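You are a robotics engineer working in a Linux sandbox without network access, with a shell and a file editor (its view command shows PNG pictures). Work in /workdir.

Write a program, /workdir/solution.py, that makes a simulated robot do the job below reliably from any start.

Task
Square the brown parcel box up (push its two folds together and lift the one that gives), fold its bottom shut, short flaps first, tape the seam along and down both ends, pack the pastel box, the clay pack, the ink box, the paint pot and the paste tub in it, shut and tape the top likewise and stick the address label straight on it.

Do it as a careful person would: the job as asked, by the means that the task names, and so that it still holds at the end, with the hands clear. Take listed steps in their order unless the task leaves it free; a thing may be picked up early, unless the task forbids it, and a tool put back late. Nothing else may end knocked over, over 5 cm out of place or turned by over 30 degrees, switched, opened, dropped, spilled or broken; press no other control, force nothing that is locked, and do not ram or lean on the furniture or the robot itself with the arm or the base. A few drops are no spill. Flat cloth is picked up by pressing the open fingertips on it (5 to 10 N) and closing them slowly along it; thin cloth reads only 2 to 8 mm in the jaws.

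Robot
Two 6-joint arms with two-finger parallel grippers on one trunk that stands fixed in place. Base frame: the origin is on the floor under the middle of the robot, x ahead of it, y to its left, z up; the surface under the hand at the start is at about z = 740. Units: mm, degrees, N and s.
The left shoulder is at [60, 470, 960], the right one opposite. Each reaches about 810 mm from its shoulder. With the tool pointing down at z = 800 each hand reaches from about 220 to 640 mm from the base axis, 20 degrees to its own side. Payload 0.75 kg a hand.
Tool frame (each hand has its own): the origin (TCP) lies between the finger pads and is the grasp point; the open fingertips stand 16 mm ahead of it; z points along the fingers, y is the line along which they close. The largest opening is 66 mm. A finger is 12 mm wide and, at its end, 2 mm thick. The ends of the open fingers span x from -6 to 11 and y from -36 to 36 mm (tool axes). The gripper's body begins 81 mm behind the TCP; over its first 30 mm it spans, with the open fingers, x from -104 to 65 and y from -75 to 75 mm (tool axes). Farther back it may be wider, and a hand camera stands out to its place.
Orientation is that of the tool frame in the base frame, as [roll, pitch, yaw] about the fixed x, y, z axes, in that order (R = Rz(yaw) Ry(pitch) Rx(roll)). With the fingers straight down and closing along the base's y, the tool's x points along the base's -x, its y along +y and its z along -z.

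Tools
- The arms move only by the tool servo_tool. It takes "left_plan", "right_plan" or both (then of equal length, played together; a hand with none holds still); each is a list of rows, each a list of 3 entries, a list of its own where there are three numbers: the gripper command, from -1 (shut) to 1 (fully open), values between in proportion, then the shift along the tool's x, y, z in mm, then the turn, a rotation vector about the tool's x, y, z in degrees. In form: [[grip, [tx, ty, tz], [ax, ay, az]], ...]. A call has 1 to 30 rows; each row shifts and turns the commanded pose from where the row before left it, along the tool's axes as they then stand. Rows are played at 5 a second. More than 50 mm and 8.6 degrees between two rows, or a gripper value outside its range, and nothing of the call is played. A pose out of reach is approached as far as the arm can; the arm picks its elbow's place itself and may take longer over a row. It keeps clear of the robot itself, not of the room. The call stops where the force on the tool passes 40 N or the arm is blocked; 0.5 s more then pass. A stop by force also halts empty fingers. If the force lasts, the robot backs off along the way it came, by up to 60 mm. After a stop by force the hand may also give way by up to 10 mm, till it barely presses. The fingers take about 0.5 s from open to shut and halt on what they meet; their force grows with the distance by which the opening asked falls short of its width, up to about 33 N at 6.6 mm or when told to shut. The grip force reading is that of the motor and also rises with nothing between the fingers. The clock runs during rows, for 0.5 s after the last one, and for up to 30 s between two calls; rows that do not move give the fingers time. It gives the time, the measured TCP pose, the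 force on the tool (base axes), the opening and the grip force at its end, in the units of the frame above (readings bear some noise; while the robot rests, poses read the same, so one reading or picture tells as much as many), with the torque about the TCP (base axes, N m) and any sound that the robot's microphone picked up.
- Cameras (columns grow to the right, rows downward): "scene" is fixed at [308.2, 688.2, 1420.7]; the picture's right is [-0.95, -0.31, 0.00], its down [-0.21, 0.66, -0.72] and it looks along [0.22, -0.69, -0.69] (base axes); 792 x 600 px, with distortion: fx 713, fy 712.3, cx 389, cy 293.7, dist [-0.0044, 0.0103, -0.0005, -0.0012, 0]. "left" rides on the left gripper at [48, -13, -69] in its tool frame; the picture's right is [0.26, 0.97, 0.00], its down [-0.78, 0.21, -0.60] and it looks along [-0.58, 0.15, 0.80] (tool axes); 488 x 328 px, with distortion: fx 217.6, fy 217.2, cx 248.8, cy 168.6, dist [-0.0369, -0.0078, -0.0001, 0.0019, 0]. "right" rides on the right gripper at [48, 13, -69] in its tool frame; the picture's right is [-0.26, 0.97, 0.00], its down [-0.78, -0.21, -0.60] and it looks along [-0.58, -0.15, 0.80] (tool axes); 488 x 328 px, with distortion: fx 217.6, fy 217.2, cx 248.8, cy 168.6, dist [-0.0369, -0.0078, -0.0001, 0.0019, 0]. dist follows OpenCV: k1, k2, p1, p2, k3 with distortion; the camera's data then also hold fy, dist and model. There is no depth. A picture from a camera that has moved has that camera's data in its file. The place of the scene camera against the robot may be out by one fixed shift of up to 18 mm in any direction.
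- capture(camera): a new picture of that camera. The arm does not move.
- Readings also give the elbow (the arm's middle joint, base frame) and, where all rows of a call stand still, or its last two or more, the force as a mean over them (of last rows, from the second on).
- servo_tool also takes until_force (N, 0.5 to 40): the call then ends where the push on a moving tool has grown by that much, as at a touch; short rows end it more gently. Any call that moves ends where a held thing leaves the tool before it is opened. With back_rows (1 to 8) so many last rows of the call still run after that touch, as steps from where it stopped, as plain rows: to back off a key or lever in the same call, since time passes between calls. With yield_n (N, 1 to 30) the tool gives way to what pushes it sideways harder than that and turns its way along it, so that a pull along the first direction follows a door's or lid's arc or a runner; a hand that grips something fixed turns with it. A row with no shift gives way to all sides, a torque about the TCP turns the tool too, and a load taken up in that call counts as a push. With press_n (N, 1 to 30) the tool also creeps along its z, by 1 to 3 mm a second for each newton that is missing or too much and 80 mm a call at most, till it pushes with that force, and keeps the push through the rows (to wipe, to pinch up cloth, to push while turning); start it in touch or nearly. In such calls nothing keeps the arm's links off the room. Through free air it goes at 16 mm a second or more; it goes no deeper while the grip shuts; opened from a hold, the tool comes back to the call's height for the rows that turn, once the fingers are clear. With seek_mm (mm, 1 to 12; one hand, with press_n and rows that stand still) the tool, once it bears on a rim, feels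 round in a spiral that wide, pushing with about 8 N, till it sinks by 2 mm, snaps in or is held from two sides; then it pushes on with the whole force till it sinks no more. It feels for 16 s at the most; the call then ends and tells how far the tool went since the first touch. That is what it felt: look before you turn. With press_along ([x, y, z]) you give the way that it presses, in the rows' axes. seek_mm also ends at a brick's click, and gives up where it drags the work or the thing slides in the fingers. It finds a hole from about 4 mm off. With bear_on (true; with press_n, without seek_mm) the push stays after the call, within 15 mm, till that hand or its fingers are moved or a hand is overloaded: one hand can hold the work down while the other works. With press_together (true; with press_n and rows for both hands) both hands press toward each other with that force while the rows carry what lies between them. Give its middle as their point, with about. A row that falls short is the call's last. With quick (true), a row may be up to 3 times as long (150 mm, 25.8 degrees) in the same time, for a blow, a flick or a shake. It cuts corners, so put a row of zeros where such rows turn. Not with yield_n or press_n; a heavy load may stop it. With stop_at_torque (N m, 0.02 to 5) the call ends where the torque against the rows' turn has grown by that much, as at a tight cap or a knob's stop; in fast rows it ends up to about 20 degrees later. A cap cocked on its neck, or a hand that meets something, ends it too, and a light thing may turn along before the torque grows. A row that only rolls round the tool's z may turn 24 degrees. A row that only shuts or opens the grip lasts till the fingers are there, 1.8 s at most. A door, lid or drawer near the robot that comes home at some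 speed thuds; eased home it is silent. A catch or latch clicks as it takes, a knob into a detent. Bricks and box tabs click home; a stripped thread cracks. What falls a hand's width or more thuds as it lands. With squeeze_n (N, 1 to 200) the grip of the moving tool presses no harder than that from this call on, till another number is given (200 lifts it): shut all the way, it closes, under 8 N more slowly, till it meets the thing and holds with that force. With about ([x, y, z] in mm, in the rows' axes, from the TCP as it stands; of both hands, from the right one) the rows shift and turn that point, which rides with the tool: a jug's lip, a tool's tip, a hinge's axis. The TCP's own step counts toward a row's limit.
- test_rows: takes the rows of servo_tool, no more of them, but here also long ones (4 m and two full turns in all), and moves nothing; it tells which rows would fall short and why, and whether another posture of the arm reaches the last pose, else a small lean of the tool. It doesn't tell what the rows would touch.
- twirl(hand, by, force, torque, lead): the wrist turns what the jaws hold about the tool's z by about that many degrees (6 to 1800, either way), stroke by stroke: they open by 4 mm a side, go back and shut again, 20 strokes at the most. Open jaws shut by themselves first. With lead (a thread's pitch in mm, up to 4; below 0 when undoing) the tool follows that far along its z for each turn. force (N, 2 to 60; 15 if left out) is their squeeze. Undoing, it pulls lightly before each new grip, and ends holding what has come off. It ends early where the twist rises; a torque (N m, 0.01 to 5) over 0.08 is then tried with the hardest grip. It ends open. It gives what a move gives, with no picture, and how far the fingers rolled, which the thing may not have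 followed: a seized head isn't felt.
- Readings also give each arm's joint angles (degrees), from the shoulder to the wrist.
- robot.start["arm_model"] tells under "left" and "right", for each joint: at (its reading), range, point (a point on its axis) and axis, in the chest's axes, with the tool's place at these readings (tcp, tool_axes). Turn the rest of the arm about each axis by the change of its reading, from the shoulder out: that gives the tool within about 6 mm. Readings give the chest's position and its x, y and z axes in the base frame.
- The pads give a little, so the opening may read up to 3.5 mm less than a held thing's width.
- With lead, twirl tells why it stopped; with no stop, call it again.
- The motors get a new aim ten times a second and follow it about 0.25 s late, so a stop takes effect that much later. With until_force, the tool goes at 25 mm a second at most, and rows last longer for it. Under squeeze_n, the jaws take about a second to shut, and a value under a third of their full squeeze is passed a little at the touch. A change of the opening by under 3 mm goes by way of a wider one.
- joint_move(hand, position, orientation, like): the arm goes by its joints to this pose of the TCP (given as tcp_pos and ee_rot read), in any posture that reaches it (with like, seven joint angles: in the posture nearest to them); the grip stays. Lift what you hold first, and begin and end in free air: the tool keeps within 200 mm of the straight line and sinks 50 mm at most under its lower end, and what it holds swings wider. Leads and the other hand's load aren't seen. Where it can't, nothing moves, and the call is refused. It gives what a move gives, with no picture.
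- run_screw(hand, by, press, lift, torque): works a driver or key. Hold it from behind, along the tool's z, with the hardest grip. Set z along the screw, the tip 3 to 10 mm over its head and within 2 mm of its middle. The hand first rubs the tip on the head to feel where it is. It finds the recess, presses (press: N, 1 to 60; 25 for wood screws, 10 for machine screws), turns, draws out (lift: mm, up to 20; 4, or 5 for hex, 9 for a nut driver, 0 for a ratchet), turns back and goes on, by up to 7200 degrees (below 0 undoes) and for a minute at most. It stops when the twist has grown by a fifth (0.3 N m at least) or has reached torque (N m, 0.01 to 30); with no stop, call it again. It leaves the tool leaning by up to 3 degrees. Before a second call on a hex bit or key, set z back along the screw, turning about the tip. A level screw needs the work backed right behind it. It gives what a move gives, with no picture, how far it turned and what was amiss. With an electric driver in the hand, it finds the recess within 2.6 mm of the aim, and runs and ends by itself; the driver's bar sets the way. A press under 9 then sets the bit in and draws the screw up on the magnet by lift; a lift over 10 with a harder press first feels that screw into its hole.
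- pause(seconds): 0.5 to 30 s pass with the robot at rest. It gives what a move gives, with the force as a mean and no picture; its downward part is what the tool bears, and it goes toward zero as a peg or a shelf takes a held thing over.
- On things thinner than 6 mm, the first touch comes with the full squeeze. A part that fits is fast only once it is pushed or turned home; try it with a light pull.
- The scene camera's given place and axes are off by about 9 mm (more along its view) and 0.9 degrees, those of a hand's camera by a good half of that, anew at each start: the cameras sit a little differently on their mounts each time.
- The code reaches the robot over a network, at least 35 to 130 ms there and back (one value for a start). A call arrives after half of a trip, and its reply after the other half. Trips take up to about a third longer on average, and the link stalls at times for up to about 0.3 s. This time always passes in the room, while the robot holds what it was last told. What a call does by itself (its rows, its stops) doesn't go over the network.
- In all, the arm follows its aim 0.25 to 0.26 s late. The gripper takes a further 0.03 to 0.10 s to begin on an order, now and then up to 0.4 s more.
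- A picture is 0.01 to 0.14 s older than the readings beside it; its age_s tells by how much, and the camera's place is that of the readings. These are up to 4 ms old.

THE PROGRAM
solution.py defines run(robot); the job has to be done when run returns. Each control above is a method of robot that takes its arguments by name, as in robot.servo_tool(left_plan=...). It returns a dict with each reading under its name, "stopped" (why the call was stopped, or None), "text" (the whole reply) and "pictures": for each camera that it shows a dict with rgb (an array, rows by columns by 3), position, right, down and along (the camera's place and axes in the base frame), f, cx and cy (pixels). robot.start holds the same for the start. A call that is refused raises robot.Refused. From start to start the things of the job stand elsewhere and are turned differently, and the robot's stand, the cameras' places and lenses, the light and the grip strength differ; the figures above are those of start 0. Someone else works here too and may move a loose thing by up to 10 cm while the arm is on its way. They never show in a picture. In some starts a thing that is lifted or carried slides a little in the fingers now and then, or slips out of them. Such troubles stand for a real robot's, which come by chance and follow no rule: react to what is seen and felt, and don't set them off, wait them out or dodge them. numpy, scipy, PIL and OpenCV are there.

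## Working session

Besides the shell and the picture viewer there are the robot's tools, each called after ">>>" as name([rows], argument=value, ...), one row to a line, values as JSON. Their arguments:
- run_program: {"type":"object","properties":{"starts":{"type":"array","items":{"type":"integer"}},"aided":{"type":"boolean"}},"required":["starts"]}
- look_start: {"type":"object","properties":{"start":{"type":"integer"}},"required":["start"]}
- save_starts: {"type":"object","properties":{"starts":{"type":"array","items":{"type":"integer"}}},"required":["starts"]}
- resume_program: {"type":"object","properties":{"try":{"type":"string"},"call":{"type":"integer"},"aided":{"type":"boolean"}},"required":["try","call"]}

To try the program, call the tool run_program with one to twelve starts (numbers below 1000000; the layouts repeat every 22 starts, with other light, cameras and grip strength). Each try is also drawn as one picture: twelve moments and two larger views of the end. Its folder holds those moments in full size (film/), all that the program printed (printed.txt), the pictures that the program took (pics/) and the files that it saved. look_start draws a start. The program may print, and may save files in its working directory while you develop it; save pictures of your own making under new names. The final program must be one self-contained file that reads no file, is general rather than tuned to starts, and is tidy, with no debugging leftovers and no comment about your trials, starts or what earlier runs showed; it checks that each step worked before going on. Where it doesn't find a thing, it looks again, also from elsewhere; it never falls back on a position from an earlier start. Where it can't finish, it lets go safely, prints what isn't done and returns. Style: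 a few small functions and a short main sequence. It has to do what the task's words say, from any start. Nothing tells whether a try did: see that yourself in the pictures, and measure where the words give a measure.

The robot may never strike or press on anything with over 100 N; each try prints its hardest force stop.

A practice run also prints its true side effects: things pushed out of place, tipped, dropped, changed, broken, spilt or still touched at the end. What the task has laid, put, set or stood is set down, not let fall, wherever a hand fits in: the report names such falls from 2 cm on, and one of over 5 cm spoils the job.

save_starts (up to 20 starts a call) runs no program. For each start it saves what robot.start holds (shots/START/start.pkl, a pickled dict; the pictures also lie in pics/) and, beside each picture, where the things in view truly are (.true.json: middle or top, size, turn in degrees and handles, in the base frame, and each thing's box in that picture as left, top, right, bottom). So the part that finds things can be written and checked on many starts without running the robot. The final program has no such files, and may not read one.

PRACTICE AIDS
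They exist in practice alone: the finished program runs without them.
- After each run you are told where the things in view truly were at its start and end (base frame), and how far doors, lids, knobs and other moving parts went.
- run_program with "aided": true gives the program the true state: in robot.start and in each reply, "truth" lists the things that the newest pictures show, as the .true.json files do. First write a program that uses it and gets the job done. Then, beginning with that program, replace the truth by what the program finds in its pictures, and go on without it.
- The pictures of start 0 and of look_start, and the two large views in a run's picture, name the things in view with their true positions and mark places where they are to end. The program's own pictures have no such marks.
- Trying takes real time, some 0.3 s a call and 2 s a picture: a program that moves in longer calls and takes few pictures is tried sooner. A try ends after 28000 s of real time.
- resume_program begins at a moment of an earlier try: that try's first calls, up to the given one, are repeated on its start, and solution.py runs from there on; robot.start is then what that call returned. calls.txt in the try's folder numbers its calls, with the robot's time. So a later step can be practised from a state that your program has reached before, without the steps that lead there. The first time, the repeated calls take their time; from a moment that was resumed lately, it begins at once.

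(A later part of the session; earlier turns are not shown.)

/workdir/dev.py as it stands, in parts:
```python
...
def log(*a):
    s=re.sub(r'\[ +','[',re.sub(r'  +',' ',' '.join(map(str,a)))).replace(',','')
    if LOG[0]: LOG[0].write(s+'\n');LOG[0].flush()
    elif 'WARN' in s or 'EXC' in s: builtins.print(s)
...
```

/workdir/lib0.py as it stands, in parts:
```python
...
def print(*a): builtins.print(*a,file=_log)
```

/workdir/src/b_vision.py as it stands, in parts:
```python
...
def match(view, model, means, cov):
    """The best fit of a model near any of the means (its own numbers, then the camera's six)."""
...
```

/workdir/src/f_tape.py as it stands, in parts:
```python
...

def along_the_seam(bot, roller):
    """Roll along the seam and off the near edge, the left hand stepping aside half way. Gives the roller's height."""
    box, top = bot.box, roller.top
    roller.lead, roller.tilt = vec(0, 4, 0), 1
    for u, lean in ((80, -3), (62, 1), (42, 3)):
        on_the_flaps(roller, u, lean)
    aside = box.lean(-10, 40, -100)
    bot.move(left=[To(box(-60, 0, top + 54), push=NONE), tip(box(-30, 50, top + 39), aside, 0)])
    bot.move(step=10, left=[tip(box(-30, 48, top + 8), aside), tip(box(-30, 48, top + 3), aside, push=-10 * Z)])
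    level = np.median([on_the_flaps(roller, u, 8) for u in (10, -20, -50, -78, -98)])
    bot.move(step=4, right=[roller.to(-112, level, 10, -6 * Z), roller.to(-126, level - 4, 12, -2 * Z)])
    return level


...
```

View /workdir/v/ee.png

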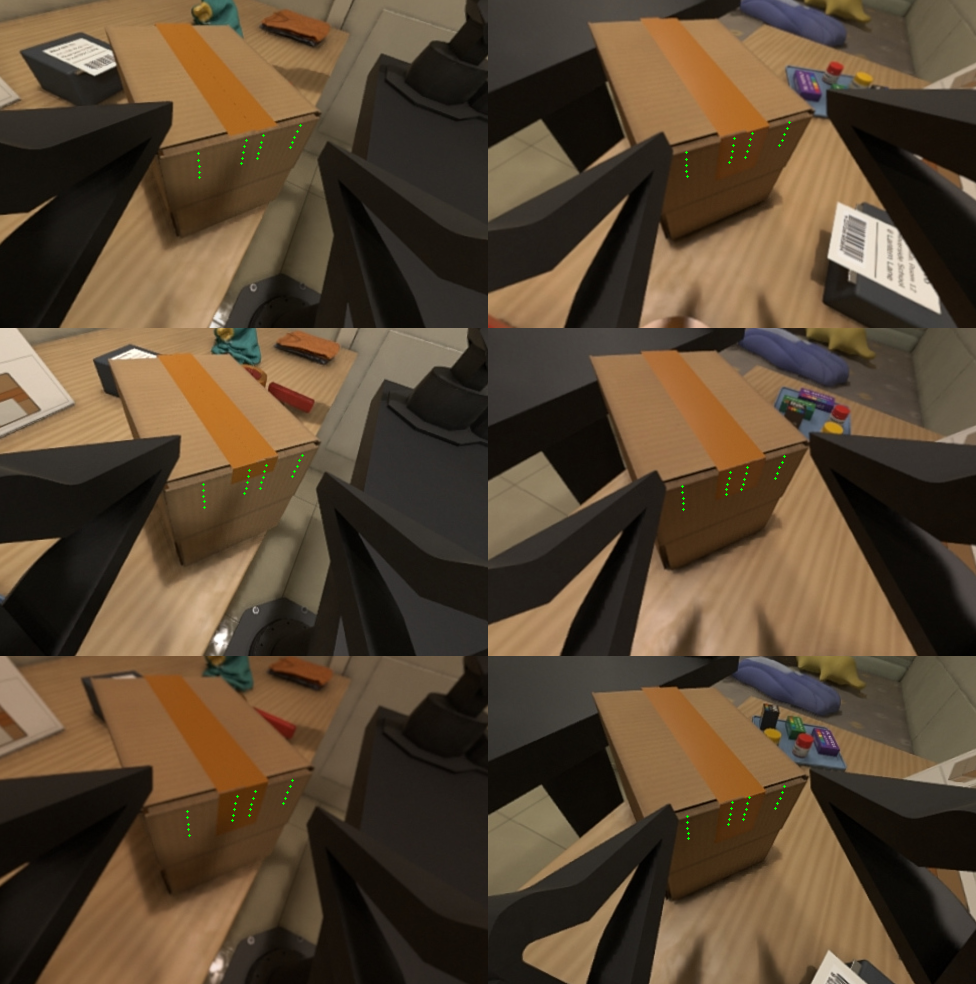

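```bash
cd /workdir && for s in 58 77 78 51 69 71 82 66 68 72 81 85; do echo -n "$s: "; grep -E "^#[0-9]+ (up_the_far_end:(8|9|10|11|12|13|14|15)|down_the_near_end:9)" runs/096_start$s/log.txt | grep -oE " p[0-9.]+" | head -10 | tr -d '\n'; echo; done; cat dev.py | sed -n 1,140p
```

```text
58:  p3.0 p3.0 p3.0 p3.0 p3.0 p2.5 p2.5 p2.5 p2.5 p3.0
77:  p3.0 p3.0 p3.0 p2.7 p2.4 p2.5 p2.5 p2.3 p2.3 p3.0
78:  p3.0 p3.0 p3.0 p3.0 p3.0 p2.5 p2.5 p2.5 p2.5 p3.0
51:  p3.0 p3.0 p3.0 p2.7 p2.4 p2.5 p2.5 p2.5 p2.3 p3.0
69:  p3.0 p3.0 p3.0 p3.0 p3.0 p2.5 p2.5 p2.5 p2.5 p3.0
71:  p3.2 p3.2 p3.2 p3.2 p3.2 p3.1 p3.1 p3.1 p3.1 p3.1
82:  p3.4 p3.4 p3.4 p3.4 p3.4 p3.2 p3.2 p3.2 p3.2 p3.3
66:  p3.5 p3.5 p3.5 p3.5 p3.5 p3.3 p3.3 p3.3 p3.3 p3.5
68:  p3.0 p3.0 p3.0 p3.0 p3.0 p2.5 p2.5 p2.5 p2.5 p3.0
72:  p3.4 p3.4 p3.4 p3.4 p3.4 p3.2 p3.2 p3.2 p3.2 p3.5
81:  p3.3 p3.3 p3.3 p3.3 p3.3 p3.1 p3.1 p3.1 p3.1 p3.4
85:  p3.5 p3.5 p3.5 p3.5 p3.5 p3.3 p3.3 p3.3 p3.3
"""Development harness: logging against the truth, collision warnings, snapshots, watchdog."""
import sys,glob,pickle,signal,time,re,copy,os,traceback,builtins,warnings,types
warnings.simplefilter('ignore')
import numpy as np,cv2
cv2.setNumThreads(1)
import ctypes
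if not os.environ.get('NOMALLOC'): _c=ctypes.CDLL('libc.so.6');_c.mallopt(-3,1<<25);_c.mallopt(-1,1<<27)
np.set_printoptions(precision=1,suppress=True,linewidth=220)
SRC=''.join(open(f).read() for f in sorted(glob.glob('/workdir/src/*.py')))
import linecache
linecache.cache['build']=(len(SRC),None,SRC.splitlines(True),'build')
B=types.ModuleType('build');sys.modules['build']=B;exec(compile(SRC,'build','exec'),B.__dict__)
vec,Z=B.vec,B.Z
LOG=[None]
def log(*a):
    s=re.sub(r'\[ +','[',re.sub(r'  +',' ',' '.join(map(str,a)))).replace(',','')
    if LOG[0]: LOG[0].write(s+'\n');LOG[0].flush()
    elif 'WARN' in s or 'EXC' in s: builtins.print(s)
def I(v): return np.round(v).astype(int)
def where():
    f=sys._getframe(2);o=[]
    while f:
        if f.f_code.co_filename=='build' and 'self' not in f.f_code.co_varnames and not f.f_code.co_name.startswith('<'): o.append(f'{f.f_code.co_name}:{f.f_lineno-f.f_code.co_firstlineno}')
        f=f.f_back
    return o[0] if o else '?'
def balls(h,p,R,g):
    q=B.inverse(h,p,R);el,w=B.links(h,q)[:2];o=16.5*(g+1);s=B.SIDE[h]
    A=[(0,k*(o+d),z,r) for k in(-1,1) for d,z,r in((1,10,6),(3,-4,9),(6,-20,14),(9,-42,22))]
    A+=[(0,y,-85,21) for y in(-60,-30,0,30,60)]+[(48,13*s,-69,16),(-10,0,-115,28),(-50,0,-118,22),(-82,0,-115,29),(0,0,-150,32),(0,0,-200,32)]
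    A=np.array(A,float);P=np.c_[p+A[:,:3]@R.T,A[:,3]]
    return np.r_[P,[[*(w+(el-w)*t),30] for t in np.arange(.12,1.01,.11)]],q
import itertools
SG=np.array(list(itertools.product((-1,1),repeat=6)))
def ghost(h,p,q):
    J=B.jacobian(h,q,p);J=np.vstack([np.degrees(J[:3])/1000,J[3:]]);tau=np.radians(B.joint_lead(h,q,1)-B.joint_lead(h,q,0))*B.STIFFNESS
    return min(999,np.linalg.norm((np.linalg.pinv(J.T)@(tau*SG).T)[:3],axis=0).max())
def gap(A,C): return (np.linalg.norm(A[:,None,:3]-C[None,:,:3],axis=2)-A[:,None,3]-C[None,:,3]).min()
class Proxy:
    def __init__(s,robot,n=0): s.r,s.n,s.T,s.new,s.start,s.pic,s.k=robot,n,{},{},robot.start,None,0;s.Refused=robot.Refused;s.note(robot.start)
    def note(s,r):
        s.new={t['name'].replace('brown parcel ',''):t for t in r.get('truth',[])};s.T.update(s.new)
        for l in r.get('text','').split('\n'):
            if ('heard' in l or 'short by' in l or 'commanded' in l or 'back' in l or 'gave' in l) and LOG[0]: log(f'  #{s.n}',l)
    def __getattr__(s,k):
        def call(**kw):
            r=getattr(s.r,k)(**kw);s.n+=1;s.note(r)
            if k=='capture': s.pic=r['pictures'][kw['camera']]
            return r
        return call
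    def state(s):
        T=s.new;o=''
        if 'box' in T: b=T['box'];o+=f' | box{I(b["centre"])} y{b["yaw"]:.0f} t{b["tilt"]}'
        for k,t in sorted(T.items()):
            if k.startswith('box ') and 'now' in t and k!='box back wall' and abs(t['now'])>2.5 and not(k=='box right wall' and 'box left wall' in T): o+=' '+''.join(w[0] for w in k.split()[1:3])+f'{t["now"]:.0f}'
        return o
class Dry:
    class Refused(Exception): pass
    def __init__(s,n): s.start={k:v for k,v in pickle.load(open(f'/workdir/shots/{n}/start.pkl','rb')).items()};s.bot=None;s.rows=0
    def reply(s):
        r=dict(s.start,stopped=None,text='heard: rip')
        for h,a in s.bot.arm.items():
            r[h+'_tcp_pos']=list(a.aim.p);r[h+'_ee_rot']=list(B.Rotation.from_matrix(a.aim.R).as_euler('xyz',degrees=True));r[h+'_width']=max(3,33*(a.aim.grip+1))
        return r
    def servo_tool(s,squeeze_n=0,**k): s.rows+=max(map(len,k.values()))+2.5;return s.reply()
    def pause(s,**k): return s.reply()
    def capture(s,camera): return s.start
OBST={'h':None}
play0=B.Arms.play
def play(self,points,*more):
    w=where();worst={};now={h:self.aim(h) for h in B.HANDS};last={};free=sys._getframe(2).f_code.co_name=='go'
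    for k in range(len(next(iter(points.values())))):
        now.update({h:p[k] for h,p in points.items()});A={h:balls(h,t.p,B.within_reach(h,t.p,t.R),t.grip) for h,t in now.items()};c={'arms':gap(A['left'][0],A['right'][0])-12}
        for h in points:
            P,q=A[h];m=np.minimum(q-B.LOWEST,B.HIGHEST-q);c[f'{h} J{m.argmin()+1}']=m.min()-2;c[h+' table']=(P[8:,2]-P[8:,3]).min()-743;c[h+' reach']=594-B.stretch(h,now[h].p,now[h].R)
            if not LOG[0]: c[h+' ghost']=(42 if self.arm[h].weight else 63)-ghost(h,now[h].p,q)
            if h in last: c[h+' fast']=22-np.abs(q-last[h]).max()
            last[h]=q;N=P[P[:,0]-P[:,3]<175]
            if len(N): c[h+' stand']=(N[:,2]-N[:,3]).min()-840
            if free and OBST['h'] and self.box is not None:
                c[h+' box']=(np.linalg.norm(np.maximum(np.abs(self.box.local(P[:,:3]))-(114,84,OBST['h']),0),axis=1)-P[:,3]).min()-10
        for key,v in c.items():
            if v<worst.get(key,(0,))[0]: worst[key]=(v,k)
    if worst: log(f'  WARN {w}',{k:(round(float(v[0])),v[1]) for k,v in worst.items()})
    try: play0(self,points,*more)
    except B.Trouble:
        log('  TEXT',[(k,v) for k,v in self.reply.items() if 'angles' in k]);raise
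    finally:
        o=f'#{self.robot.n} {w} t{self.reply["clock"]:.0f}'
        for h in points: o+=f' {h[0]}:{I(self.fingertip(h))} e{I(self.pose(h)[0]-self.aim(h).p)} F{I(self.reply[h+"_contact_force"])} w{self.width(h):.1f}'
        g=self.robot.new.get('red tape gun');ro=getattr(self,'roller',None)
        if g and ro is not None and self.arm['right'].weight: o=re.sub(r' r:.*? F',' F',o)+f' RO{I(ro.at())} p{ro.press:.1f} ld{I(ro.lead)} gun{I(self.box.local(vec(*g["centre"]))-ro.top*Z)} foot{g["foot_top_z"][0]-740-ro.top:.0f} t{g["tilt"]}';log(o)
        else: log(o+self.robot.state())
    for hook in HOOKS: hook(self,w)
sa0=B.Arms.start_afresh
B.Arms.start_afresh=lambda s,h:(log('  AFRESH',h,s.reply['text'][:300].replace('\n','/')),sa0(s,h))
HOOKS=[]
B.Arms.play=play
def over(v,model,x,col=(0,255,0),im=None):
    im=v.rgb.copy() if im is None else im;G=model.groups(*x[:-6]);W=B.outline(v,G,x[-6:])
    if len(W):
        for a,b in np.clip(v.pixels(W@v.local(np.vstack(G),x[-6:])),-2000,2000): cv2.line(im,tuple((a*16).astype(int)),tuple(((a*3+b*2)*3.2).astype(int)),col,1,cv2.LINE_AA,4)
    return im
def name_of(m): return next((k for k,v in vars(B).items() if v is m),None) or next((g.name.replace(" ","_") for g in B.GOODS if g.model is m),m.colour or 'model')
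def truth_of(name,T):
    try:
        if name in('FLAT_BOX','LYING_BOX'): b=T['box'];return vec(*b['centre'][:2],b['yaw']+90,*([wall(T)]*(name!='FLAT_BOX')))
        if name=='GUN': b=T['red tape gun'];return vec(*b['centre'][:2],b['yaw'])
        if name in('LABEL','STUCK_LABEL'): b=T['address label'];return vec(*b['centre'][:2],b['yaw']+90)
        for g in B.GOODS:
            if g.name.replace(" ","_")==name: return vec(*T[g.name]['centre'][:2],T[g.name]['yaw'])
        b=T['box'];yaw=(b['yaw']+128)%180-128;a=wall(T);S=B.Rz(yaw);k=1 if (vec(*b['centre'])-vec(*T['box inside']['top']))@S[:,1]>0 else -1
        c=vec(*b['centre'])-k*S@vec(81.7*B.cos(a),81.7*B.sin(a),0);return vec(*c[:2],yaw,a)
    except Exception as e: return None
def wall(T): return T['box left wall']['now'] if 'box left wall' in T else T['box right wall']['now'] if 'box right wall' in T else 180-T['box back wall']['now']
snap0,fit0=B.Eyes.snap,B.Eyes.fit
def snap(self,camera,cover=True):
    v=snap0(self,camera,cover);r=self.arms.robot;v.n=r.n;v.T={**r.T};v.fresh=dict(r.new)
    if LOG[0]:
        pic=dict(r.pic);pic['rgb']=cv2.imencode('.jpg',np.asarray(pic['rgb'])[:,:,::-1],[cv2.IMWRITE_JPEG_QUALITY,97,cv2.IMWRITE_JPEG_SAMPLING_FACTOR,cv2.IMWRITE_JPEG_SAMPLING_FACTOR_444])[1]
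        pickle.dump(dict(cam=camera,pic=pic,r={k:x for k,x in self.arms.reply.items() if k!='pictures'},T=v.T,state=self.state,cov=self.cov,where=where(),box=self.arms.box),open(f'ov/{r.n:03d}.pkl','wb'))
    return v
def fit(self,view,model,guesses=None,doubt=None,least=12):
    t0=time.time();self.last=None;x=fit0(self,view,model,guesses,doubt,least);m=self.last;name=name_of(model);t=truth_of(name,view.T)
    if m is None: log(f'  fit {name} #{view.n} no guess');return x
    k=len(m.x)-6;e=None if t is None or not k else B.wrap(m.x[:k][:len(t)]-t[:k])
    log(f'  fit {name} #{view.n} {view.camera} {"ok" if x is not None else "NO"} q{m.quality:.2f} n{m.seen} s{m.score:.0f} x{m.x[:k]} err{e} {time.time()-t0:.1f}s')
    cv2.imwrite(f'ov/{view.n:03d}_{name}.jpg',over(view,model,m.x,(0,255,0) if x is not None else(255,0,255))[:,:,::-1]);return x
B.print=lambda *a:(log('  PRINT',*a),builtins.print(*a))
B.Worker.note=lambda s,*a:log('  NOTE',*a)
R0=B.Roller.__init__
def R1(s,bot,*a): R0(s,bot,*a);bot.roller=s
B.Roller.__init__=R1
def make(upto=None,resume=None,limit=1800,extra=None,only=None):
    def run(robot):
        def alarm(*a): raise SystemError('watchdog')
        signal.signal(signal.SIGALRM,alarm);signal.alarm(limit);t0=time.time()
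        dry=isinstance(robot,Dry)
        if not dry: LOG[0]=open('log.txt','w');os.makedirs('ov',exist_ok=True);B.Eyes.snap,B.Eyes.fit=snap,fit
        proxy=Proxy(robot);names=[s.__name__ for s in B.STEPS];first=0
        if resume and not dry:
```

```bash
cd /workdir && cat src/a_base.py
```

```text
"""Square up a parcel box, tape its bottom, pack it, tape its top and label it."""
import math
import re
from collections import namedtuple
from contextlib import suppress
from functools import partial

import cv2
import numpy as np
from scipy.linalg import block_diag
from scipy.ndimage import map_coordinates
from scipy.spatial.transform import Rotation

TABLE = 740
X, Y, Z = np.eye(3)
NONE = np.zeros(3)
OPEN, SHUT = 1, -1
HANDS = ("left", "right")


class Trouble(Exception):
    """A step did not go as it should."""


# ---------------------------------------------------------------- geometry

def vec(*values):
    return np.array(values, float)


def unit(v):
    return np.asarray(v, float) / np.linalg.norm(v)


def cos(degrees):
    return math.cos(math.radians(degrees))


def sin(degrees):
    return math.sin(math.radians(degrees))


def heading(v):
    return math.degrees(math.atan2(v[1], v[0]))


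def wrap(degrees):
    return (np.asarray(degrees) + 180) % 360 - 180


def turn(rotvec):
    return cv2.Rodrigues(np.radians(np.asarray(rotvec, float)))[0]


def rotvec(R):
    return Rotation.from_matrix(R).as_rotvec(degrees=True)


def Rx(degrees):
    return turn(degrees * X)


def Ry(degrees):
    return turn(degrees * Y)


def Rz(degrees):
    return turn(degrees * Z)


def frame(z, x=None, y=None):
    """Axes with z as given and x or y as near as possible to the direction given."""
    z = unit(z)
    x = unit(np.cross(y, z) if x is None else x - z * np.dot(x, z))
    return np.array([x, np.cross(z, x), z]).T


DOWN = frame(-Z, y=Y)


class Place:
    """A spot and heading on the table; calling it turns local coordinates into base coordinates."""

    def __init__(self, x, y, yaw):
        self.pose, self.yaw = vec(x, y, yaw), yaw
        self.origin, self.R = vec(x, y, TABLE), Rz(yaw)
        self.u, self.v = self.R[:, 0], self.R[:, 1]

    def __call__(self, u, v, z):
        return self.origin + self.R @ vec(u, v, z)

    def local(self, point):
        return (point - self.origin) @ self.R

    def carry(self, groups):
        return [self.origin + np.asarray(points, float) @ self.R.T for points in groups]

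    def near(self, pose, mm, degrees):
        return np.hypot(*(self.pose - pose)[:2]) < mm and abs(wrap(self.yaw - pose[2])) < degrees

    def lean(self, along, across, bracket):
        """Fingers down, the hand leaning toward +u and +v, its bracket at a heading from u."""
        z = vec(-sin(along) / cos(along), -sin(across) / cos(across), -1)
        return self.R @ frame(z, x=-vec(cos(bracket), sin(bracket), 0))


# ---------------------------------------------------------------- arm model

SHOULDER = {"left": vec(60, 470, 960), "right": vec(60, -470, 960)}
SIDE = {"left": -1, "right": 1}
ELBOW, FOREARM, HAND, FINGERTIP, REACH = vec(59.55, 0, 300), 300, 199.8, 16, 602
LOWEST, HIGHEST = vec(-175, -104, 2, -175, 8, -175), vec(175, 70, 178, 175, 126, 175)
BULK = np.array([(0, -60, -85), (0, 60, -85), (-82, 0, -115), (-40, 0, -118), (0, 0, -150), (0, 0, -200), (0, 0, -20)])
STIFFNESS = vec(60, 265, 227, 14, 37, 10)       # N m per radian
FRICTION = vec(.11, .28, .42, .2, .22, .2)      # degrees by which a joint trails its command


def links(hand, q):
    """Elbow, wrist, TCP, tool axes and the six joint axes at these joint angles."""
    side = SIDE[hand]
    R1 = Rz(side * q[0])
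    R3 = R1 @ Ry(q[1] + q[2])
    R4 = R3 @ Rz(side * q[3])
    R6 = R4 @ Ry(q[4]) @ Rz(side * q[5])
    elbow = SHOULDER[hand] + R1 @ Ry(q[1]) @ ELBOW
    wrist = elbow + FOREARM * R3[:, 2]
    axes = np.array([side * Z, R1[:, 1], R1[:, 1], side * R3[:, 2], R4[:, 1], side * R6[:, 2]])
    return elbow, wrist, wrist + HAND * R6[:, 2], R6, axes


def forward(hand, q):
    return links(hand, q)[2:4]


def stretch(hand, p, R):
    return np.linalg.norm(p - HAND * R[:, 2] - SHOULDER[hand])


def inverse(hand, p, R):
    wrist = p - HAND * R[:, 2] - SHOULDER[hand]
    upper, kink = np.linalg.norm(ELBOW), heading(ELBOW[::-2])
    bend = math.degrees(math.acos(np.clip((wrist @ wrist - upper ** 2 - FOREARM ** 2) / (2 * upper * FOREARM), -1, 1)))
    lift = heading((wrist[2], np.hypot(*wrist[:2]))) - heading((upper + FOREARM * cos(bend), FOREARM * sin(bend)))
    M = (Rz(heading(wrist)) @ Ry(lift + bend)).T @ R
    side = SIDE[hand]
    return vec(side * heading(wrist), lift - kink, bend + kink, side * heading(M[:, 2]),
               heading((M[2, 2], np.hypot(*M[:2, 2]))), side * heading((-M[2, 0], M[2, 1])))


def margin(hand, p, R):
    """Millimetres of reach or degrees of a joint's range that are left, whichever is less."""
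    q = inverse(hand, p, R)
    return min(REACH - stretch(hand, p, R), (q - LOWEST).min(), (HIGHEST - q).min())


def within_reach(hand, p, R, spare=0):
    """The tool axes, leant toward the shoulder as far as it takes to reach p."""
    axis = np.cross(R[:, 2], p - SHOULDER[hand])
    for degrees in np.arange(0, 45, .5):
        leant = turn(degrees * unit(axis)) @ R
        if stretch(hand, p, leant) <= REACH - spare:
            return leant
    raise Trouble(f"the {hand} hand cannot reach {np.round(p)}")


def eased(hand, p, R):
    """The tool axes, leant as little as it takes to be at p with some room in every joint."""
    leans = [turn(lean * vec(cos(a), sin(a), 0)) @ R for lean in range(0, 61, 4) for a in range(0, 360, 30)]
    return max(leans, key=lambda leant: min(12, margin(hand, p, leant)))


def jacobian(hand, q, point):
    """Shift of a point on the tool (mm) and turn of the tool (degrees) per degree of each joint."""
    elbow, wrist, _, _, axes = links(hand, q)
    pivots = np.array([SHOULDER[hand], SHOULDER[hand], elbow, wrist, wrist, wrist])
    return np.hstack([np.radians(np.cross(axes, point - pivots)), axes]).T


def joint_lead(hand, q, way):
    """Degrees by which the command must lead each joint to make up for friction and sag."""
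    elbow, wrist, _, R, axes = links(hand, q)
    masses = ((wrist + 100 * R[:, 2], .9), ((elbow + wrist) / 2, .9), ((SHOULDER[hand] + elbow) / 2, .8))
    shoulder = sum(np.cross(at - SHOULDER[hand], -.00981 * kg * Z) for at, kg in masses) @ axes[1]
    forearm = np.cross(100 * R[:, 2], -.00883 * Z) @ axes[3]
    return (FRICTION + vec(0, .065 * abs(shoulder), 0, 0, 0, 0)) * way - vec(0, .13 * shoulder + .1, .33, .45 * forearm, 0, 0)


# ---------------------------------------------------------------- motion

# A way point: TCP, tool axes, gripper command and the force to push with. None keeps what was.
To = namedtuple("To", "p R grip push", defaults=(None,) * 4)


def tip(p, R, grip=None, push=None):
    """The way point that puts the fingertips at p."""
    return To(p - FINGERTIP * R[:, 2], R, grip, push)


def together(*stages):
    """Stages that each give a way point for both hands, as each hand's way."""
    return {hand: [stage[hand] for stage in stages] for hand in HANDS}


class Arm:
    """Turns true way points into the rows that bring a soft, miscalibrated arm there."""

    def __init__(self, hand, read):
        self.hand, self.sent = hand, read
        self.aim = To(*read, OPEN, NONE)
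        self.offsets, self.shift = np.zeros(6), NONE
        self.way, self.trim, self.sag = np.zeros(6), np.zeros(6), np.zeros(6)
        self.q = inverse(hand, *read)
        self.hold()

    def hold(self, contact=NONE, weight=0, centre=NONE):
        """Say where the held tool touches the work and where its weight hangs (tool axes)."""
        self.contact, self.weight, self.centre = contact, weight, centre

    def true(self, p, R):
        p, R = forward(self.hand, inverse(self.hand, p, R) + self.offsets)
        return p + self.shift, R

    def joints(self, p, R):
        return inverse(self.hand, p - self.shift, within_reach(self.hand, p - self.shift, R))

    def row(self, to):
        q = self.joints(to.p, to.R)
        change = wrap(q - self.q)
        self.way = np.clip(self.way + change / .15, -1, 1)
        self.trim = self.trim * np.exp(-np.abs(change).max() / 25)
        torque = sum(jacobian(self.hand, q, to.p + to.R @ at)[:3].T @ force
                     for at, force in ((self.contact, to.push), (self.centre, self.weight * Z)))
        give = np.degrees(np.degrees(torque) / 1000 / STIFFNESS)
        p, R = forward(self.hand, q - self.offsets + joint_lead(self.hand, q, self.way) + self.trim + self.sag + give)
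        p0, R0 = self.sent
        shift, spin = R0.T @ (p - p0), rotvec(R0.T @ R)
        share = 1 / max(1, np.linalg.norm(shift) / 49.5, np.linalg.norm(spin) / 8.5)
        self.sent, self.aim, self.q = (p0 + R0 @ shift * share, R0 @ turn(spin * share)), to, q
        return [float(to.grip), (shift * share).tolist(), (spin * share).tolist()]


def between(a, b, t):
    return To(a.p + (b.p - a.p) * t, a.R @ turn(rotvec(a.R.T @ b.R) * t), b.grip, a.push + (b.push - a.push) * t)


class Arms:
    """Both arms, moved in true coordinates."""

    def __init__(self, robot):
        self.robot, self.reply, self.heard = robot, robot.start, ""
        self.arm = {hand: Arm(hand, self.read(hand)) for hand in HANDS}

    def read(self, hand):
        R = Rotation.from_euler("xyz", self.reply[hand + "_ee_rot"], degrees=True).as_matrix()
        return vec(*self.reply[hand + "_tcp_pos"]), R

    def pose(self, hand):
        return self.arm[hand].true(*self.read(hand))

    def fingertip(self, hand):
        p, R = self.pose(hand)
        return p + FINGERTIP * R[:, 2]

    def aim(self, hand):
        return self.arm[hand].aim

    def width(self, hand):
        return self.reply[hand + "_width"]

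    def move(self, step=36, swing=6.5, squeeze=None, **ways):
        """Straight lines through each hand's way points, at most step mm and swing degrees a row."""
        ways = {hand: way if isinstance(way, list) else [way] for hand, way in ways.items()}
        now, points = {hand: self.aim(hand) for hand in ways}, {hand: [] for hand in ways}
        for leg in range(max(map(len, ways.values()))):
            goal = {hand: To(*(old if new is None else new for old, new in zip(now[hand], way[min(leg, len(way) - 1)])))
                    for hand, way in ways.items()}
            rows = max(max(np.linalg.norm(b.p - a.p) / step, np.linalg.norm(rotvec(a.R.T @ b.R)) / swing,
                           np.linalg.norm(b.push - a.push) / 3, 1) for a, b in zip(now.values(), goal.values()))
            rows = math.ceil(rows - 1e-6)
            for hand in ways:
                points[hand] += [between(now[hand], goal[hand], (k + 1) / rows) for k in range(rows)]
            now = goal
        for first in range(0, max(map(len, points.values())), 30):
            self.play({hand: way[first:first + 30] for hand, way in points.items()}, squeeze)

    def play(self, points, squeeze, tries=3):
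        for hand, way in points.items():
            for to in way:
                self.arm[hand].joints(to.p, to.R)
        before = {hand: self.aim(hand) for hand in HANDS}
        plans = {hand + "_plan": [self.arm[hand].row(to) for to in way] for hand, way in points.items()}
        self.reply = self.robot.servo_tool(**plans, **({"squeeze_n": squeeze} if squeeze else {}))
        self.heard += "".join(line for line in self.reply["text"].splitlines() if "heard" in line)
        short = re.search(r"row \d+:.*short by ([\d.]+) mm and ([\d.]+) deg", self.reply["text"])
        stop = self.reply["stopped"] or not short and "".join(re.findall(".*pose is now the measured.*", self.reply["text"]))
        if stop or short:
            slight = self.harmless(stop, before) if stop else float(short[1]) < 15 and float(short[2]) < 6
            for hand in HANDS if stop else points:
                self.start_afresh(hand)
            if not (slight and tries):
                raise Trouble(stop or "a hand fell short")
            played = int(re.findall(r"row (\d+)", (stop or short[0]) + " row 0")[0])
            self.play({hand: way[min(played, len(way) - 1):] for hand, way in points.items()}, squeeze, tries - 1)

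    def harmless(self, stop, before):
        """A jolt as the fingers shut, or something leaving fingers that did not hold it."""
        hand = "left" if "left hand" in stop else "right"
        if "left the tool" in stop:
            return self.aim(hand).grip != SHUT
        return self.aim(hand).grip != before[hand].grip and np.allclose(self.aim(hand).p, before[hand].p)

    def start_afresh(self, hand):
        """After a call that was cut short, command the pose that the hand is in."""
        arm = self.arm[hand]
        arm.sent, arm.aim = self.read(hand), To(*self.pose(hand), arm.aim.grip, NONE)
        if not self.reply["stopped"]:
            with suppress(self.robot.Refused):
                self.reply = self.robot.joint_move(hand=hand, position=self.reply[hand + "_tcp_pos"],
                                                   orientation=self.reply[hand + "_ee_rot"],
                                                   like=self.reply[hand + "_joint angles"])

    def go(self, **goals):
        """Through free air, each joint turning evenly; how far the arm then lags teaches how it sags."""
        ends = {hand: (self.arm[hand].q, self.arm[hand].joints(to.p, to.R)) for hand, to in goals.items()}
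        for rows in range(2, 120):
            paths = {hand: [forward(hand, q) for q in np.linspace(*qs, rows + 1)] for hand, qs in ends.items()}
            if all(np.abs(b - a).max() <= 12 * rows for a, b in ends.values()) and all(
                    np.linalg.norm(b[0] - a[0]) <= 42 and np.trace(a[1].T @ b[1]) >= 1 + 2 * cos(7.6)
                    for path in paths.values() for a, b in zip(path, path[1:])):
                break
        self.move(60, 9, **{hand: [To(p + self.arm[hand].shift, R, goals[hand].grip, NONE) for p, R in path[1:]]
                            for hand, path in paths.items()})
        astray = [hand for hand in goals if np.linalg.norm(self.pose(hand)[0] - self.aim(hand).p) > 25]
        for hand in goals:
            if hand in astray:
                self.start_afresh(hand)
            else:
                self.arm[hand].sag += .3 * np.clip(self.lag(hand), -1, 1)
        if astray:
            self.move(**{hand: goals[hand] for hand in astray})

    def lag(self, hand):
        return wrap(self.arm[hand].q - self.arm[hand].joints(*self.pose(hand)))

    def settle(self, *hands):
        """Trim away what is left between the aim and the reading."""
        for _ in range(2):
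            off = [hand for hand in hands if np.linalg.norm(self.pose(hand)[0] - self.aim(hand).p) > 1.5]
            if not off:
                return
            for hand in off:
                arm, error = self.arm[hand], self.lag(hand)
                error[np.abs(error) < .07] = 0
                arm.trim = arm.trim + np.clip(np.where(error * arm.way < np.abs(error) / 2, .6, 1) * error, -1.5, 1.5)
                arm.way = np.where(error != 0, np.sign(error), arm.way)
            self.move(**{hand: [To(), To()] for hand in off})

    def grip(self, hand, grip):
        self.play({hand: [self.aim(hand)._replace(grip=grip)]}, None)

    def rise(self, hand, height):
        """Straight up, to this height over the table."""
        p = vec(*self.aim(hand).p[:2], max(self.aim(hand).p[2], TABLE + height))
        self.move(step=25, **{hand: To(p, eased(hand, p, self.aim(hand).R), push=NONE)})

    def lower(self, hands, depth, lag, step=3):
        """Go down by depth at the most, each hand until it is held up so much that it lags."""
        def behind(hand):
            return (self.pose(hand)[0] - self.aim(hand).p)[2]
        before = {hand: behind(hand) for hand in hands}
        for _ in range(depth // step):
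            free = [hand for hand in hands if behind(hand) - before[hand] < lag]
            if free:
                self.move(**{hand: To(self.aim(hand).p - step * Z) for hand in free})

    def rest(self, seconds=.5):
        self.reply = self.robot.pause(seconds=seconds)
```

```bash
cd /workdir && cat sl.sh; for x in "58 152 167" "77 172 186" "78 173 188" "68 172 186" "82 508 523"; do set -- $x; echo "=== $1"; awk -v a=$2 -v b=$3 '{ if (match($0,/#[0-9]+/)) { n=substr($0,RSTART+1,RLENGTH-1)+0; if (n>=a && n<=b) print } }' runs/096_start$1/log.txt | sed -e 's/down_the_near_end/near/; s/along_the_seam/seam/; s/ l:\[.*w[0-9.]* RO/ RO/' | cut -c1-130; done
```

```text
#!/bin/bash
# sl.sh run from-pattern [to-pattern]: short log
sed -n "/$2/,/${3:-NEVER}/p" runs/$1/log.txt | sed 's/| box/|/; s/ t90//' | sed "${X:-s/ [a-z][a-z]-\?[0-9]\+//g}" | cut -c1-${W:-150}
=== 58
 #152 heard: rip
#152 on_the_flaps:3 t303 F[0 -5 3] w21.5 RO[-98 1 17] p2.7 ld[-7 3 0] gun[-72 -3 157] foot-6 t86
#153 seam:10 t306 F[-2 -5 -6] w21.5 RO[-134 0 10] p2.7 ld[-7 3 0] gun[-116 -4 151] foot-13 t86
#154 near:3 t313 F[1 -8 -5] w21.5 RO[-131 6 8] p2.7 ld[0 0 0] gun[-214 -1 120] foot-18 t90
#155 near:3 t314 F[1 -9 -5] w21.5 RO[-134 7 12] p2.7 ld[0 0 0] gun[-229 -2 115] foot-14 t91
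#156 near:5 t316 F[1 -9 -4] w21.5 RO[-136 9 3] p2.7 ld[0 0 0] gun[-243 0 93] foot-23 t91
#157 near:5 t317 F[-1 11 -6] w21.5 RO[-136 3 -7] p2.7 ld[0 -6 -7] gun[-244 -6 83] foot-32 t91
#158 near:6 t318 F[-4 12 -6] w21.5 RO[-129 2 -10] p2.7 ld[1 -7 -9] gun[-236 -8 81] foot-35 t92
#159 near:9 t319 F[0 -7 -4] w21.5 RO[-129 -1 -8] p2.5 ld[0 -9 -9] gun[-236 -10 80] foot-37 t92
#160 near:9 t320 F[-2 2 -2] w21.6 RO[-129 -1 -8] p2.5 ld[0 -8 -13] gun[-236 -10 80] foot-37 t93
#161 near:9 t322 F[-3 1 -2] w21.6 RO[-128 2 -24] p2.5 ld[0 -8 -17] gun[-235 -9 64] foot-53 t92
#162 near:9 t323 F[-4 3 -2] w21.6 RO[-128 2 -34] p2.5 ld[0 -9 -17] gun[-235 -9 54] foot-64 t92
#163 cut_off:4 t325 F[-3 10 -5] w22.2 RO[-123 2 -35] p2.5 ld[0 -10 -17] gun[-216 -9 69] foot-67 t92
#164 cut_off:4 t326 F[-3 10 -4] w22.7 RO[-117 0 -33] p2.5 ld[0 -11 -16] gun[-197 -11 80] foot-69 t91
 #165 heard: snap
#165 cut_off:4 t328 F[-3 10 -4] w23.0 RO[-112 0 -33] p2.3 ld[0 -11 -16] gun[-179 -11 87] foot-70 t90
#166 cut_off:8 t331 F[0 9 -3] w23.1 RO[-169 7 -22] p2.3 ld[0 0 0] gun[-193 2 113] foot-53 t89
#167 cut_off:9 t334 F[3 2 -3] w22.1 RO[1 -148 69] p2.3 ld[0 0 0] gun[50 -149 202] foot44 t87
=== 77
 #172 heard: rip
#172 on_the_flaps:3 t342 F[-1 -5 2] w21.3 RO[-97 2 14] p2.3 ld[-8 5 0] gun[-72 4 157] foot-5 t88
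#173 seam:10 t344 F[-2 -5 -7] w21.3 RO[-132 2 8] p2.3 ld[-8 4 0] gun[-116 3 152] foot-12 t88
#174 near:3 t351 F[0 -7 -4] w21.3 RO[-129 7 7] p2.3 ld[0 0 0] gun[-215 5 122] foot-16 t91
#175 near:3 t353 F[2 -8 -5] w21.3 RO[-134 7 12] p2.3 ld[0 0 0] gun[-230 4 118] foot-12 t91
#176 near:5 t354 F[1 -6 -4] w21.3 RO[-133 7 4] p2.3 ld[0 0 0] gun[-243 4 97] foot-19 t92
#177 near:5 t356 F[-2 7 -3] w21.3 RO[-134 3 -7] p2.3 ld[0 -4 -9] gun[-243 0 86] foot-29 t91
#178 near:6 t357 F[-3 10 -6] w21.3 RO[-124 2 -10] p2.3 ld[-1 -6 -11] gun[-234 -1 82] foot-33 t91
#179 near:9 t358 F[-3 6 -4] w22.1 RO[-121 1 -14] p2.5 ld[0 -7 -12] gun[-233 -3 75] foot-43 t92
#180 near:9 t358 F[-4 9 -6] w22.6 RO[-118 1 -13] p2.5 ld[0 -7 -14] gun[-230 -4 75] foot-47 t93
#181 near:9 t360 F[-2 2 -2] w22.8 RO[-117 2 -22] p2.3 ld[0 -8 -15] gun[-229 -5 66] foot-58 t93
#182 near:9 t361 F[-2 1 -2] w22.6 RO[-115 1 -34] p2.3 ld[0 -9 -17] gun[-227 -7 53] foot-72 t94
#183 cut_off:4 t363 F[-2 10 -6] w23.2 RO[-108 2 -34] p2.3 ld[0 -9 -19] gun[-206 -8 68] foot-76 t93
 #184 heard: snap
#184 cut_off:4 t365 F[-3 10 -6] w23.1 RO[-103 1 -34] p2.3 ld[0 -10 -18] gun[-188 -10 78] foot-75 t92
#185 cut_off:4 t366 F[-3 10 -4] w23.2 RO[-103 2 -35] p2.3 ld[0 -11 -18] gun[-176 -10 86] foot-73 t91
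#186 cut_off:8 t370 F[-1 8 -3] w23.0 RO[-169 6 -20] p2.3 ld[0 0 0] gun[-194 5 118] foot-48 t91
=== 78
 #173 heard: rip
#173 on_the_flaps:3 t354 F[-1 -5 1] w22.1 RO[-98 1 12] p3.0 ld[-7 5 0] gun[-74 5 157] foot-5 t89
 #174 heard: rip
#174 seam:10 t357 F[-2 -7 -8] w22.1 RO[-132 3 9] p3.0 ld[-7 4 0] gun[-118 4 156] foot-8 t90
#175 near:3 t364 F[1 -8 -6] w22.1 RO[-130 9 6] p3.0 ld[0 0 0] gun[-216 5 126] foot-17 t93
#176 near:3 t366 F[2 -8 -4] w22.1 RO[-135 8 11] p3.0 ld[0 0 0] gun[-234 5 120] foot-12 t93
#177 near:5 t367 F[1 -9 -4] w22.1 RO[-136 7 3] p3.0 ld[0 0 0] gun[-247 4 98] foot-20 t94
 #178 heard: rip
#178 near:5 t368 F[-2 9 -5] w22.1 RO[-136 5 -6] p3.0 ld[0 -4 -10] gun[-248 2 89] foot-29 t94
#179 near:6 t370 F[-4 13 -6] w22.1 RO[-135 3 -16] p3.0 ld[0 -7 -15] gun[-246 -3 81] foot-39 t94
#180 near:9 t371 F[-1 -7 -3] w22.2 RO[-134 1 -14] p2.5 ld[0 -9 -13] gun[-247 -3 81] foot-39 t95
#181 near:9 t372 F[-3 5 -3] w22.2 RO[-134 0 -15] p2.5 ld[0 -10 -17] gun[-247 -5 78] foot-40 t94
#182 near:9 t373 F[-2 2 -2] w22.2 RO[-134 0 -25] p2.5 ld[0 -10 -18] gun[-247 -5 68] foot-50 t94
#183 near:9 t375 F[-3 2 -3] w21.8 RO[-134 0 -37] p2.5 ld[0 -9 -20] gun[-247 -4 57] foot-61 t94
#184 cut_off:4 t376 F[-3 10 -5] w22.4 RO[-130 3 -36] p2.5 ld[0 -10 -20] gun[-227 -1 72] foot-65 t94
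#185 cut_off:4 t378 F[-4 10 -5] w22.5 RO[-125 1 -37] p2.5 ld[0 -11 -20] gun[-209 -2 81] foot-69 t93
 #186 heard: snap
#186 cut_off:4 t380 F[-2 9 -4] w23.1 RO[-119 1 -38] p2.5 ld[0 -12 -20] gun[-192 -2 86] foot-72 t93
#187 cut_off:8 t383 F[0 9 -4] w23.1 RO[-169 6 -20] p2.5 ld[0 0 0] gun[-196 6 121] foot-45 t91
#188 cut_off:9 t386 F[5 4 -2] w22.3 RO[2 -150 71] p2.5 ld[0 0 0] gun[47 -146 207] foot50 t88
=== 68
 #172 heard: rip
#172 on_the_flaps:3 t346 F[-1 -4 2] w21.5 RO[-97 1 16] p3.0 ld[-7 3 0] gun[-70 5 157] foot-5 t90
#173 seam:10 t349 F[-1 -6 -7] w21.5 RO[-130 2 10] p3.0 ld[-7 3 0] gun[-112 6 153] foot-11 t90
#174 near:3 t355 F[1 -9 -5] w22.0 RO[-129 10 9] p3.0 ld[0 0 0] gun[-213 10 125] foot-16 t92
#175 near:3 t357 F[2 -9 -5] w22.0 RO[-133 7 13] p3.0 ld[0 0 0] gun[-228 8 120] foot-11 t92
#176 near:5 t359 F[2 -8 -5] w22.0 RO[-134 10 4] p3.0 ld[0 0 0] gun[-241 10 99] foot-18 t92
#177 near:5 t360 F[-3 12 -5] w22.0 RO[-135 4 -6] p3.0 ld[0 -6 -9] gun[-243 5 88] foot-29 t92
#178 near:6 t361 F[-5 13 -5] w22.0 RO[-134 2 -12] p3.0 ld[0 -8 -11] gun[-241 0 83] foot-37 t93
#179 near:9 t362 F[-1 -6 -4] w22.1 RO[-134 0 -11] p2.5 ld[0 -9 -10] gun[-240 -1 83] foot-37 t93
#180 near:9 t363 F[-3 2 -2] w22.1 RO[-133 0 -11] p2.5 ld[0 -9 -13] gun[-240 -1 83] foot-37 t93
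 #181 heard: rip
#181 near:9 t364 F[-3 0 -2] w22.1 RO[-133 1 -23] p2.5 ld[0 -9 -15] gun[-242 -1 70] foot-49 t93
#182 near:9 t365 F[-4 2 -1] w22.1 RO[-133 0 -33] p2.5 ld[0 -10 -16] gun[-242 -1 60] foot-59 t93
 #183 heard: rip
#183 cut_off:4 t367 F[-4 12 -5] w22.2 RO[-130 2 -33] p2.5 ld[0 -10 -18] gun[-223 1 74] foot-62 t93
#184 cut_off:4 t369 F[-4 11 -5] w22.3 RO[-125 2 -32] p2.5 ld[0 -11 -18] gun[-205 0 84] foot-64 t92
 #185 heard: snap
#185 cut_off:4 t370 F[-4 11 -3] w23.1 RO[-118 1 -33] p2.5 ld[0 -12 -18] gun[-186 -1 89] foot-68 t92
#186 cut_off:8 t373 F[0 10 -2] w23.1 RO[-168 9 -19] p2.5 ld[0 0 0] gun[-192 10 119] foot-47 t90
=== 82
 #508 heard: rip
#508 on_the_flaps:3 t917 F[2 1 1] w21.7 RO[-100 1 12] p3.3 ld[-6 4 0] gun[-77 4 158] foot-3 t89
#509 seam:10 t920 F[-2 -5 -5] w21.7 RO[-130 5 11] p3.3 ld[-5 3 0] gun[-118 6 158] foot-5 t90
#510 near:3 t926 F[0 -7 -3] w21.7 RO[-130 13 8] p3.3 ld[0 0 0] gun[-218 9 129] foot-16 t92
#511 near:3 t928 F[1 -6 -4] w21.7 RO[-137 14 13] p3.3 ld[0 0 0] gun[-242 10 121] foot-11 t93
#512 near:5 t930 F[2 -7 -4] w21.7 RO[-139 13 4] p3.3 ld[0 0 0] gun[-256 10 99] foot-21 t93
#513 near:5 t931 F[-2 9 -8] w21.7 RO[-137 6 -7] p3.3 ld[1 -8 -11] gun[-255 3 87] foot-31 t92
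#514 near:6 t932 F[-1 8 -7] w21.7 RO[-127 4 -13] p3.3 ld[2 -11 -14] gun[-244 1 81] foot-37 t93
#515 near:9 t934 F[0 -5 -1] w21.7 RO[-121 1 -13] p3.1 ld[0 -14 -15] gun[-239 0 80] foot-38 t93
#516 near:9 t935 F[-4 10 -7] w21.7 RO[-120 0 -17] p3.1 ld[0 -14 -20] gun[-239 -3 75] foot-44 t93
#517 near:9 t936 F[-4 0 -2] w21.7 RO[-119 0 -28] p3.1 ld[0 -15 -20] gun[-238 -4 64] foot-55 t93
#518 near:9 t937 F[-3 2 -2] w21.7 RO[-119 0 -36] p3.1 ld[0 -15 -20] gun[-238 -4 55] foot-65 t93
#519 cut_off:4 t939 F[-4 9 -8] w21.8 RO[-116 2 -36] p3.0 ld[0 -15 -20] gun[-219 -3 73] foot-65 t92
#520 cut_off:4 t940 F[-4 8 -6] w21.9 RO[-114 2 -35] p3.0 ld[0 -17 -20] gun[-203 -5 85] foot-63 t92
 #521 heard: snap
#521 cut_off:4 t942 F[-4 8 -6] w22.0 RO[-111 2 -35] p3.0 ld[0 -18 -20] gun[-187 -6 92] foot-64 t92
#522 cut_off:8 t945 F[0 9 -5] w22.0 RO[-172 12 -15] p3.0 ld[0 0 0] gun[-200 9 130] foot-36 t90
#523 cut_off:9 t948 F[3 2 -4] w21.8 RO[4 -151 69] p3.0 ld[0 0 0] gun[50 -147 204] foot49 t88
```

```bash
cd /workdir && ls runs | grep -E "^09[0-5]" | tr '\n' ' '; cat > t20.py <<'E'
import sys,re,glob
for d in sys.argv[1:]:
    o='';pend='';n=0
    for l in open(d+'/log.txt'):
        m=re.match(r'#(\d+) (\w+):(\d+) .*? w([\d.]+).*RO\[(.*?)\](?: p([\d.]+))?.*gun\[(.*?)\] foot(-?\d+) t(\d+)',l)
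        if m:
            u,v,z=map(int,m[5].split());g=list(map(int,m[7].split()))
            if m[2]=='along_the_seam' and int(m[3])>=9: n+=1;o+=f'\n{d[-11:-8]}_{d[-2:]} #{m[1]} t{m[9]} gv{g[1]-v}{pend}|';k=0
            elif m[2]=='down_the_near_end':
                k+=1
                o+=pend
                if k>=5: o+=f' {u},{z}/{float(m[4])-22:.1f} f{int(m[8])-z} v{g[1]-v} t{m[9]};'
                p=m[6]
            elif m[2]=='cut_off' and int(m[3])<6: o+=pend+'c'
            elif m[2]=='cut_off' and int(m[3])==9: o+=f' p{p}'
            pend=''
        elif 'heard' in l: pend+=''.join(w[0].upper() for w in re.findall('rip|snap|thud',l))
        elif 'NOTE tape' in l: o+=' => '+re.sub(r'\s+',' ',l.split(']')[0]).split()[-2]
    print('\n'.join(o.strip().split('\n')[:2]))
E
python3 t20.py runs/092_* | cut -c1-220
```

```text
090_start14 090_start17 090_start20 090_start3 090_start4 090_start8 091_start44 091_start46 091_start48 091_start49 091_start51 091_start53 091_start54 091_start56 091_start58 091_start59 091_start61 091_start64 092_start45 092_start47 092_start48 092_start51 092_start52 092_start53 092_start54 092_start57 092_start58 092_start61 092_start62 092_start64 093_start13 093_start17 093_start35 093_start36 093_start39 093_start52 093_start57 093_start58 093_start61 093_start62 094_start57 094_start58 094_start61 094_start62 095_start36 095_start45 095_start47 095_start51 095_start57 095_start58 095_start61 095_start62 
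092_47 #179 t91 gv1| -136,-9/0.0 f-30 v-6 t94;R -135,-8/0.0 f-32 v-4 t95;R -134,-9/0.0 f-34 v-3 t94; -133,-25/0.0 f-34 v-4 t94;R -133,-39/0.0 f-34 v-3 t94;ccSc pNone => 57.
092_47 #505 t89 gv-5| -131,-13/0.0 f-30 v-12 t93;R -129,-11/0.0 f-33 v-11 t94; -127,-12/0.0 f-36 v-11 t94;R -123,-24/1.0 f-41 v-13 t94;SR -120,-37/1.0 f-47 v-15 t95;cScc pNone => 51.
092_48 #178 t90 gv3| -135,-12/0.0 f-26 v-8 t93;R -134,-10/0.0 f-29 v-8 t93; -133,-11/0.0 f-29 v-7 t93; -132,-22/0.0 f-31 v-7 t93;R -132,-37/0.0 f-31 v-8 t93;ccSc pNone => 62.
092_48 #468 t90 gv-2| -122,-15/0.0 f-21 v-9 t90;R -118,-14/0.0 f-28 v-12 t91; -115,-14/0.0 f-34 v-12 t92;R -114,-26/0.0 f-36 v-13 t92;SR -112,-39/1.0 f-39 v-15 t92;ccSc pNone => 53.

092_52 #173 t89 gv2| -131,-12/0.0 f-25 v-4 t92; -129,-9/0.0 f-27 v-4 t93;R -127,-12/0.0 f-31 v-6 t93; -127,-24/0.0 f-32 v-7 t93;R -126,-40/0.0 f-32 v-7 t93;ccSc pNone => 59.
092_52 #442 t89 gv2| -129,-13/-1.0 f-25 v-4 t91;R -126,-10/0.0 f-29 v-4 t91; -125,-10/0.0 f-31 v-5 t91;R -124,-25/0.0 f-33 v-5 t91;SR -123,-38/0.0 f-34 v-5 t91;ccSc pNone => 47.
092_53 #174 t90 gv4R|R -138,-13/0.0 f-27 v-7 t94;R -137,-10/0.0 f-28 v-5 t95; -137,-11/0.0 f-28 v-5 t95;R -137,-24/0.0 f-28 v-4 t94;R -136,-34/0.0 f-29 v-5 t94;cccSc pNone => 51.
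092_53 #450 t91 gv0| -128,-9/0.0 f-27 v-8 t93;R -127,-8/0.0 f-29 v-8 t94; -127,-8/0.0 f-29 v-8 t94;R -127,-22/0.0 f-29 v-7 t93; -127,-34/0.0 f-30 v-8 t94;SRccSRSRc pNone
092_54 #179 t91 gv1|R -136,-14/0.0 f-25 v-4 t95; -136,-11/0.0 f-27 v-2 t95; -136,-12/0.0 f-27 v-2 t95;R -135,-25/0.0 f-26 v-2 t94;R -135,-37/0.0 f-27 v-2 t94;cccSc pNone => 54.
092_54 #465 t89 gv1| -131,-14/0.0 f-22 v-3 t92;R -129,-11/0.0 f-25 v-4 t93; -129,-11/0.0 f-25 v-4 t93;R -127,-24/0.0 f-29 v-5 t93;RSR -127,-39/0.0 f-29 v-5 t93;RccSc pNone => 48.

092_58 #254 t86 gv-6| -127,-10/0.0 f-27 v-12 t92;R -122,-8/0.0 f-36 v-14 t93; -116,-8/1.0 f-47 v-16 t94; -110,-22/2.0 f-54 v-18 t95; -106,-37/3.0 f-58 v-21 t96;cScc pNone => 60.
092_58 #544 t84 gv-11| -126,-10/0.0 f-29 v-14 t90; -115,-9/1.0 f-45 v-18 t92; -107,-8/2.0 f-55 v-23 t93; -100,-19/2.0 f-58 v-28 t94; -99,-30/2.0 f-60 v-29 t94;cccccc pNone
092_61 #229 t88 gv10| -117,-17/0.0 f-26 v6 t90; -98,-16/2.0 f-49 v-5 t93; -92,-17/3.0 f-53 v-9 t94; -90,-23/3.0 f-55 v-12 t95; -90,-40/3.0 f-54 v-12 t95;Sccc pNone => 1.
092_62 #178 t90 gv7| -134,-13/0.0 f-25 v-2 t93;R -133,-10/0.0 f-26 v-1 t93; -133,-11/0.0 f-26 v-1 t93;R -133,-27/0.0 f-27 v-2 t93;R -133,-38/0.0 f-27 v-2 t93;cccSc pNone => 55.
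092_62 #455 t89 gv5| -135,-10/0.0 f-24 v-5 t92;R -134,-7/0.0 f-26 v-2 t92; -134,-8/0.0 f-26 v-2 t92;R -135,-23/0.0 f-25 v-3 t91;R -134,-35/0.0 f-25 v-1 t91;SRSRccSRc pNone => 52.
092_64 #174 t89 gv0| -137,-7/0.0 f-38 v-13 t94;R -136,-6/0.0 f-40 v-9 t94; -136,-9/0.0 f-39 v-9 t94; -136,-19/0.0 f-41 v-9 t94; -136,-33/0.0 f-40 v-10 t94;ccSc pNone => 61.
092_64 #444 t90 gv0| -135,-7/0.0 f-31 v-10 t93;R -134,-6/0.0 f-33 v-9 t94; -134,-6/0.0 f-33 v-9 t94; -133,-20/0.0 f-33 v-8 t93;R -133,-30/0.0 f-34 v-9 t93;SRccc pNone
```

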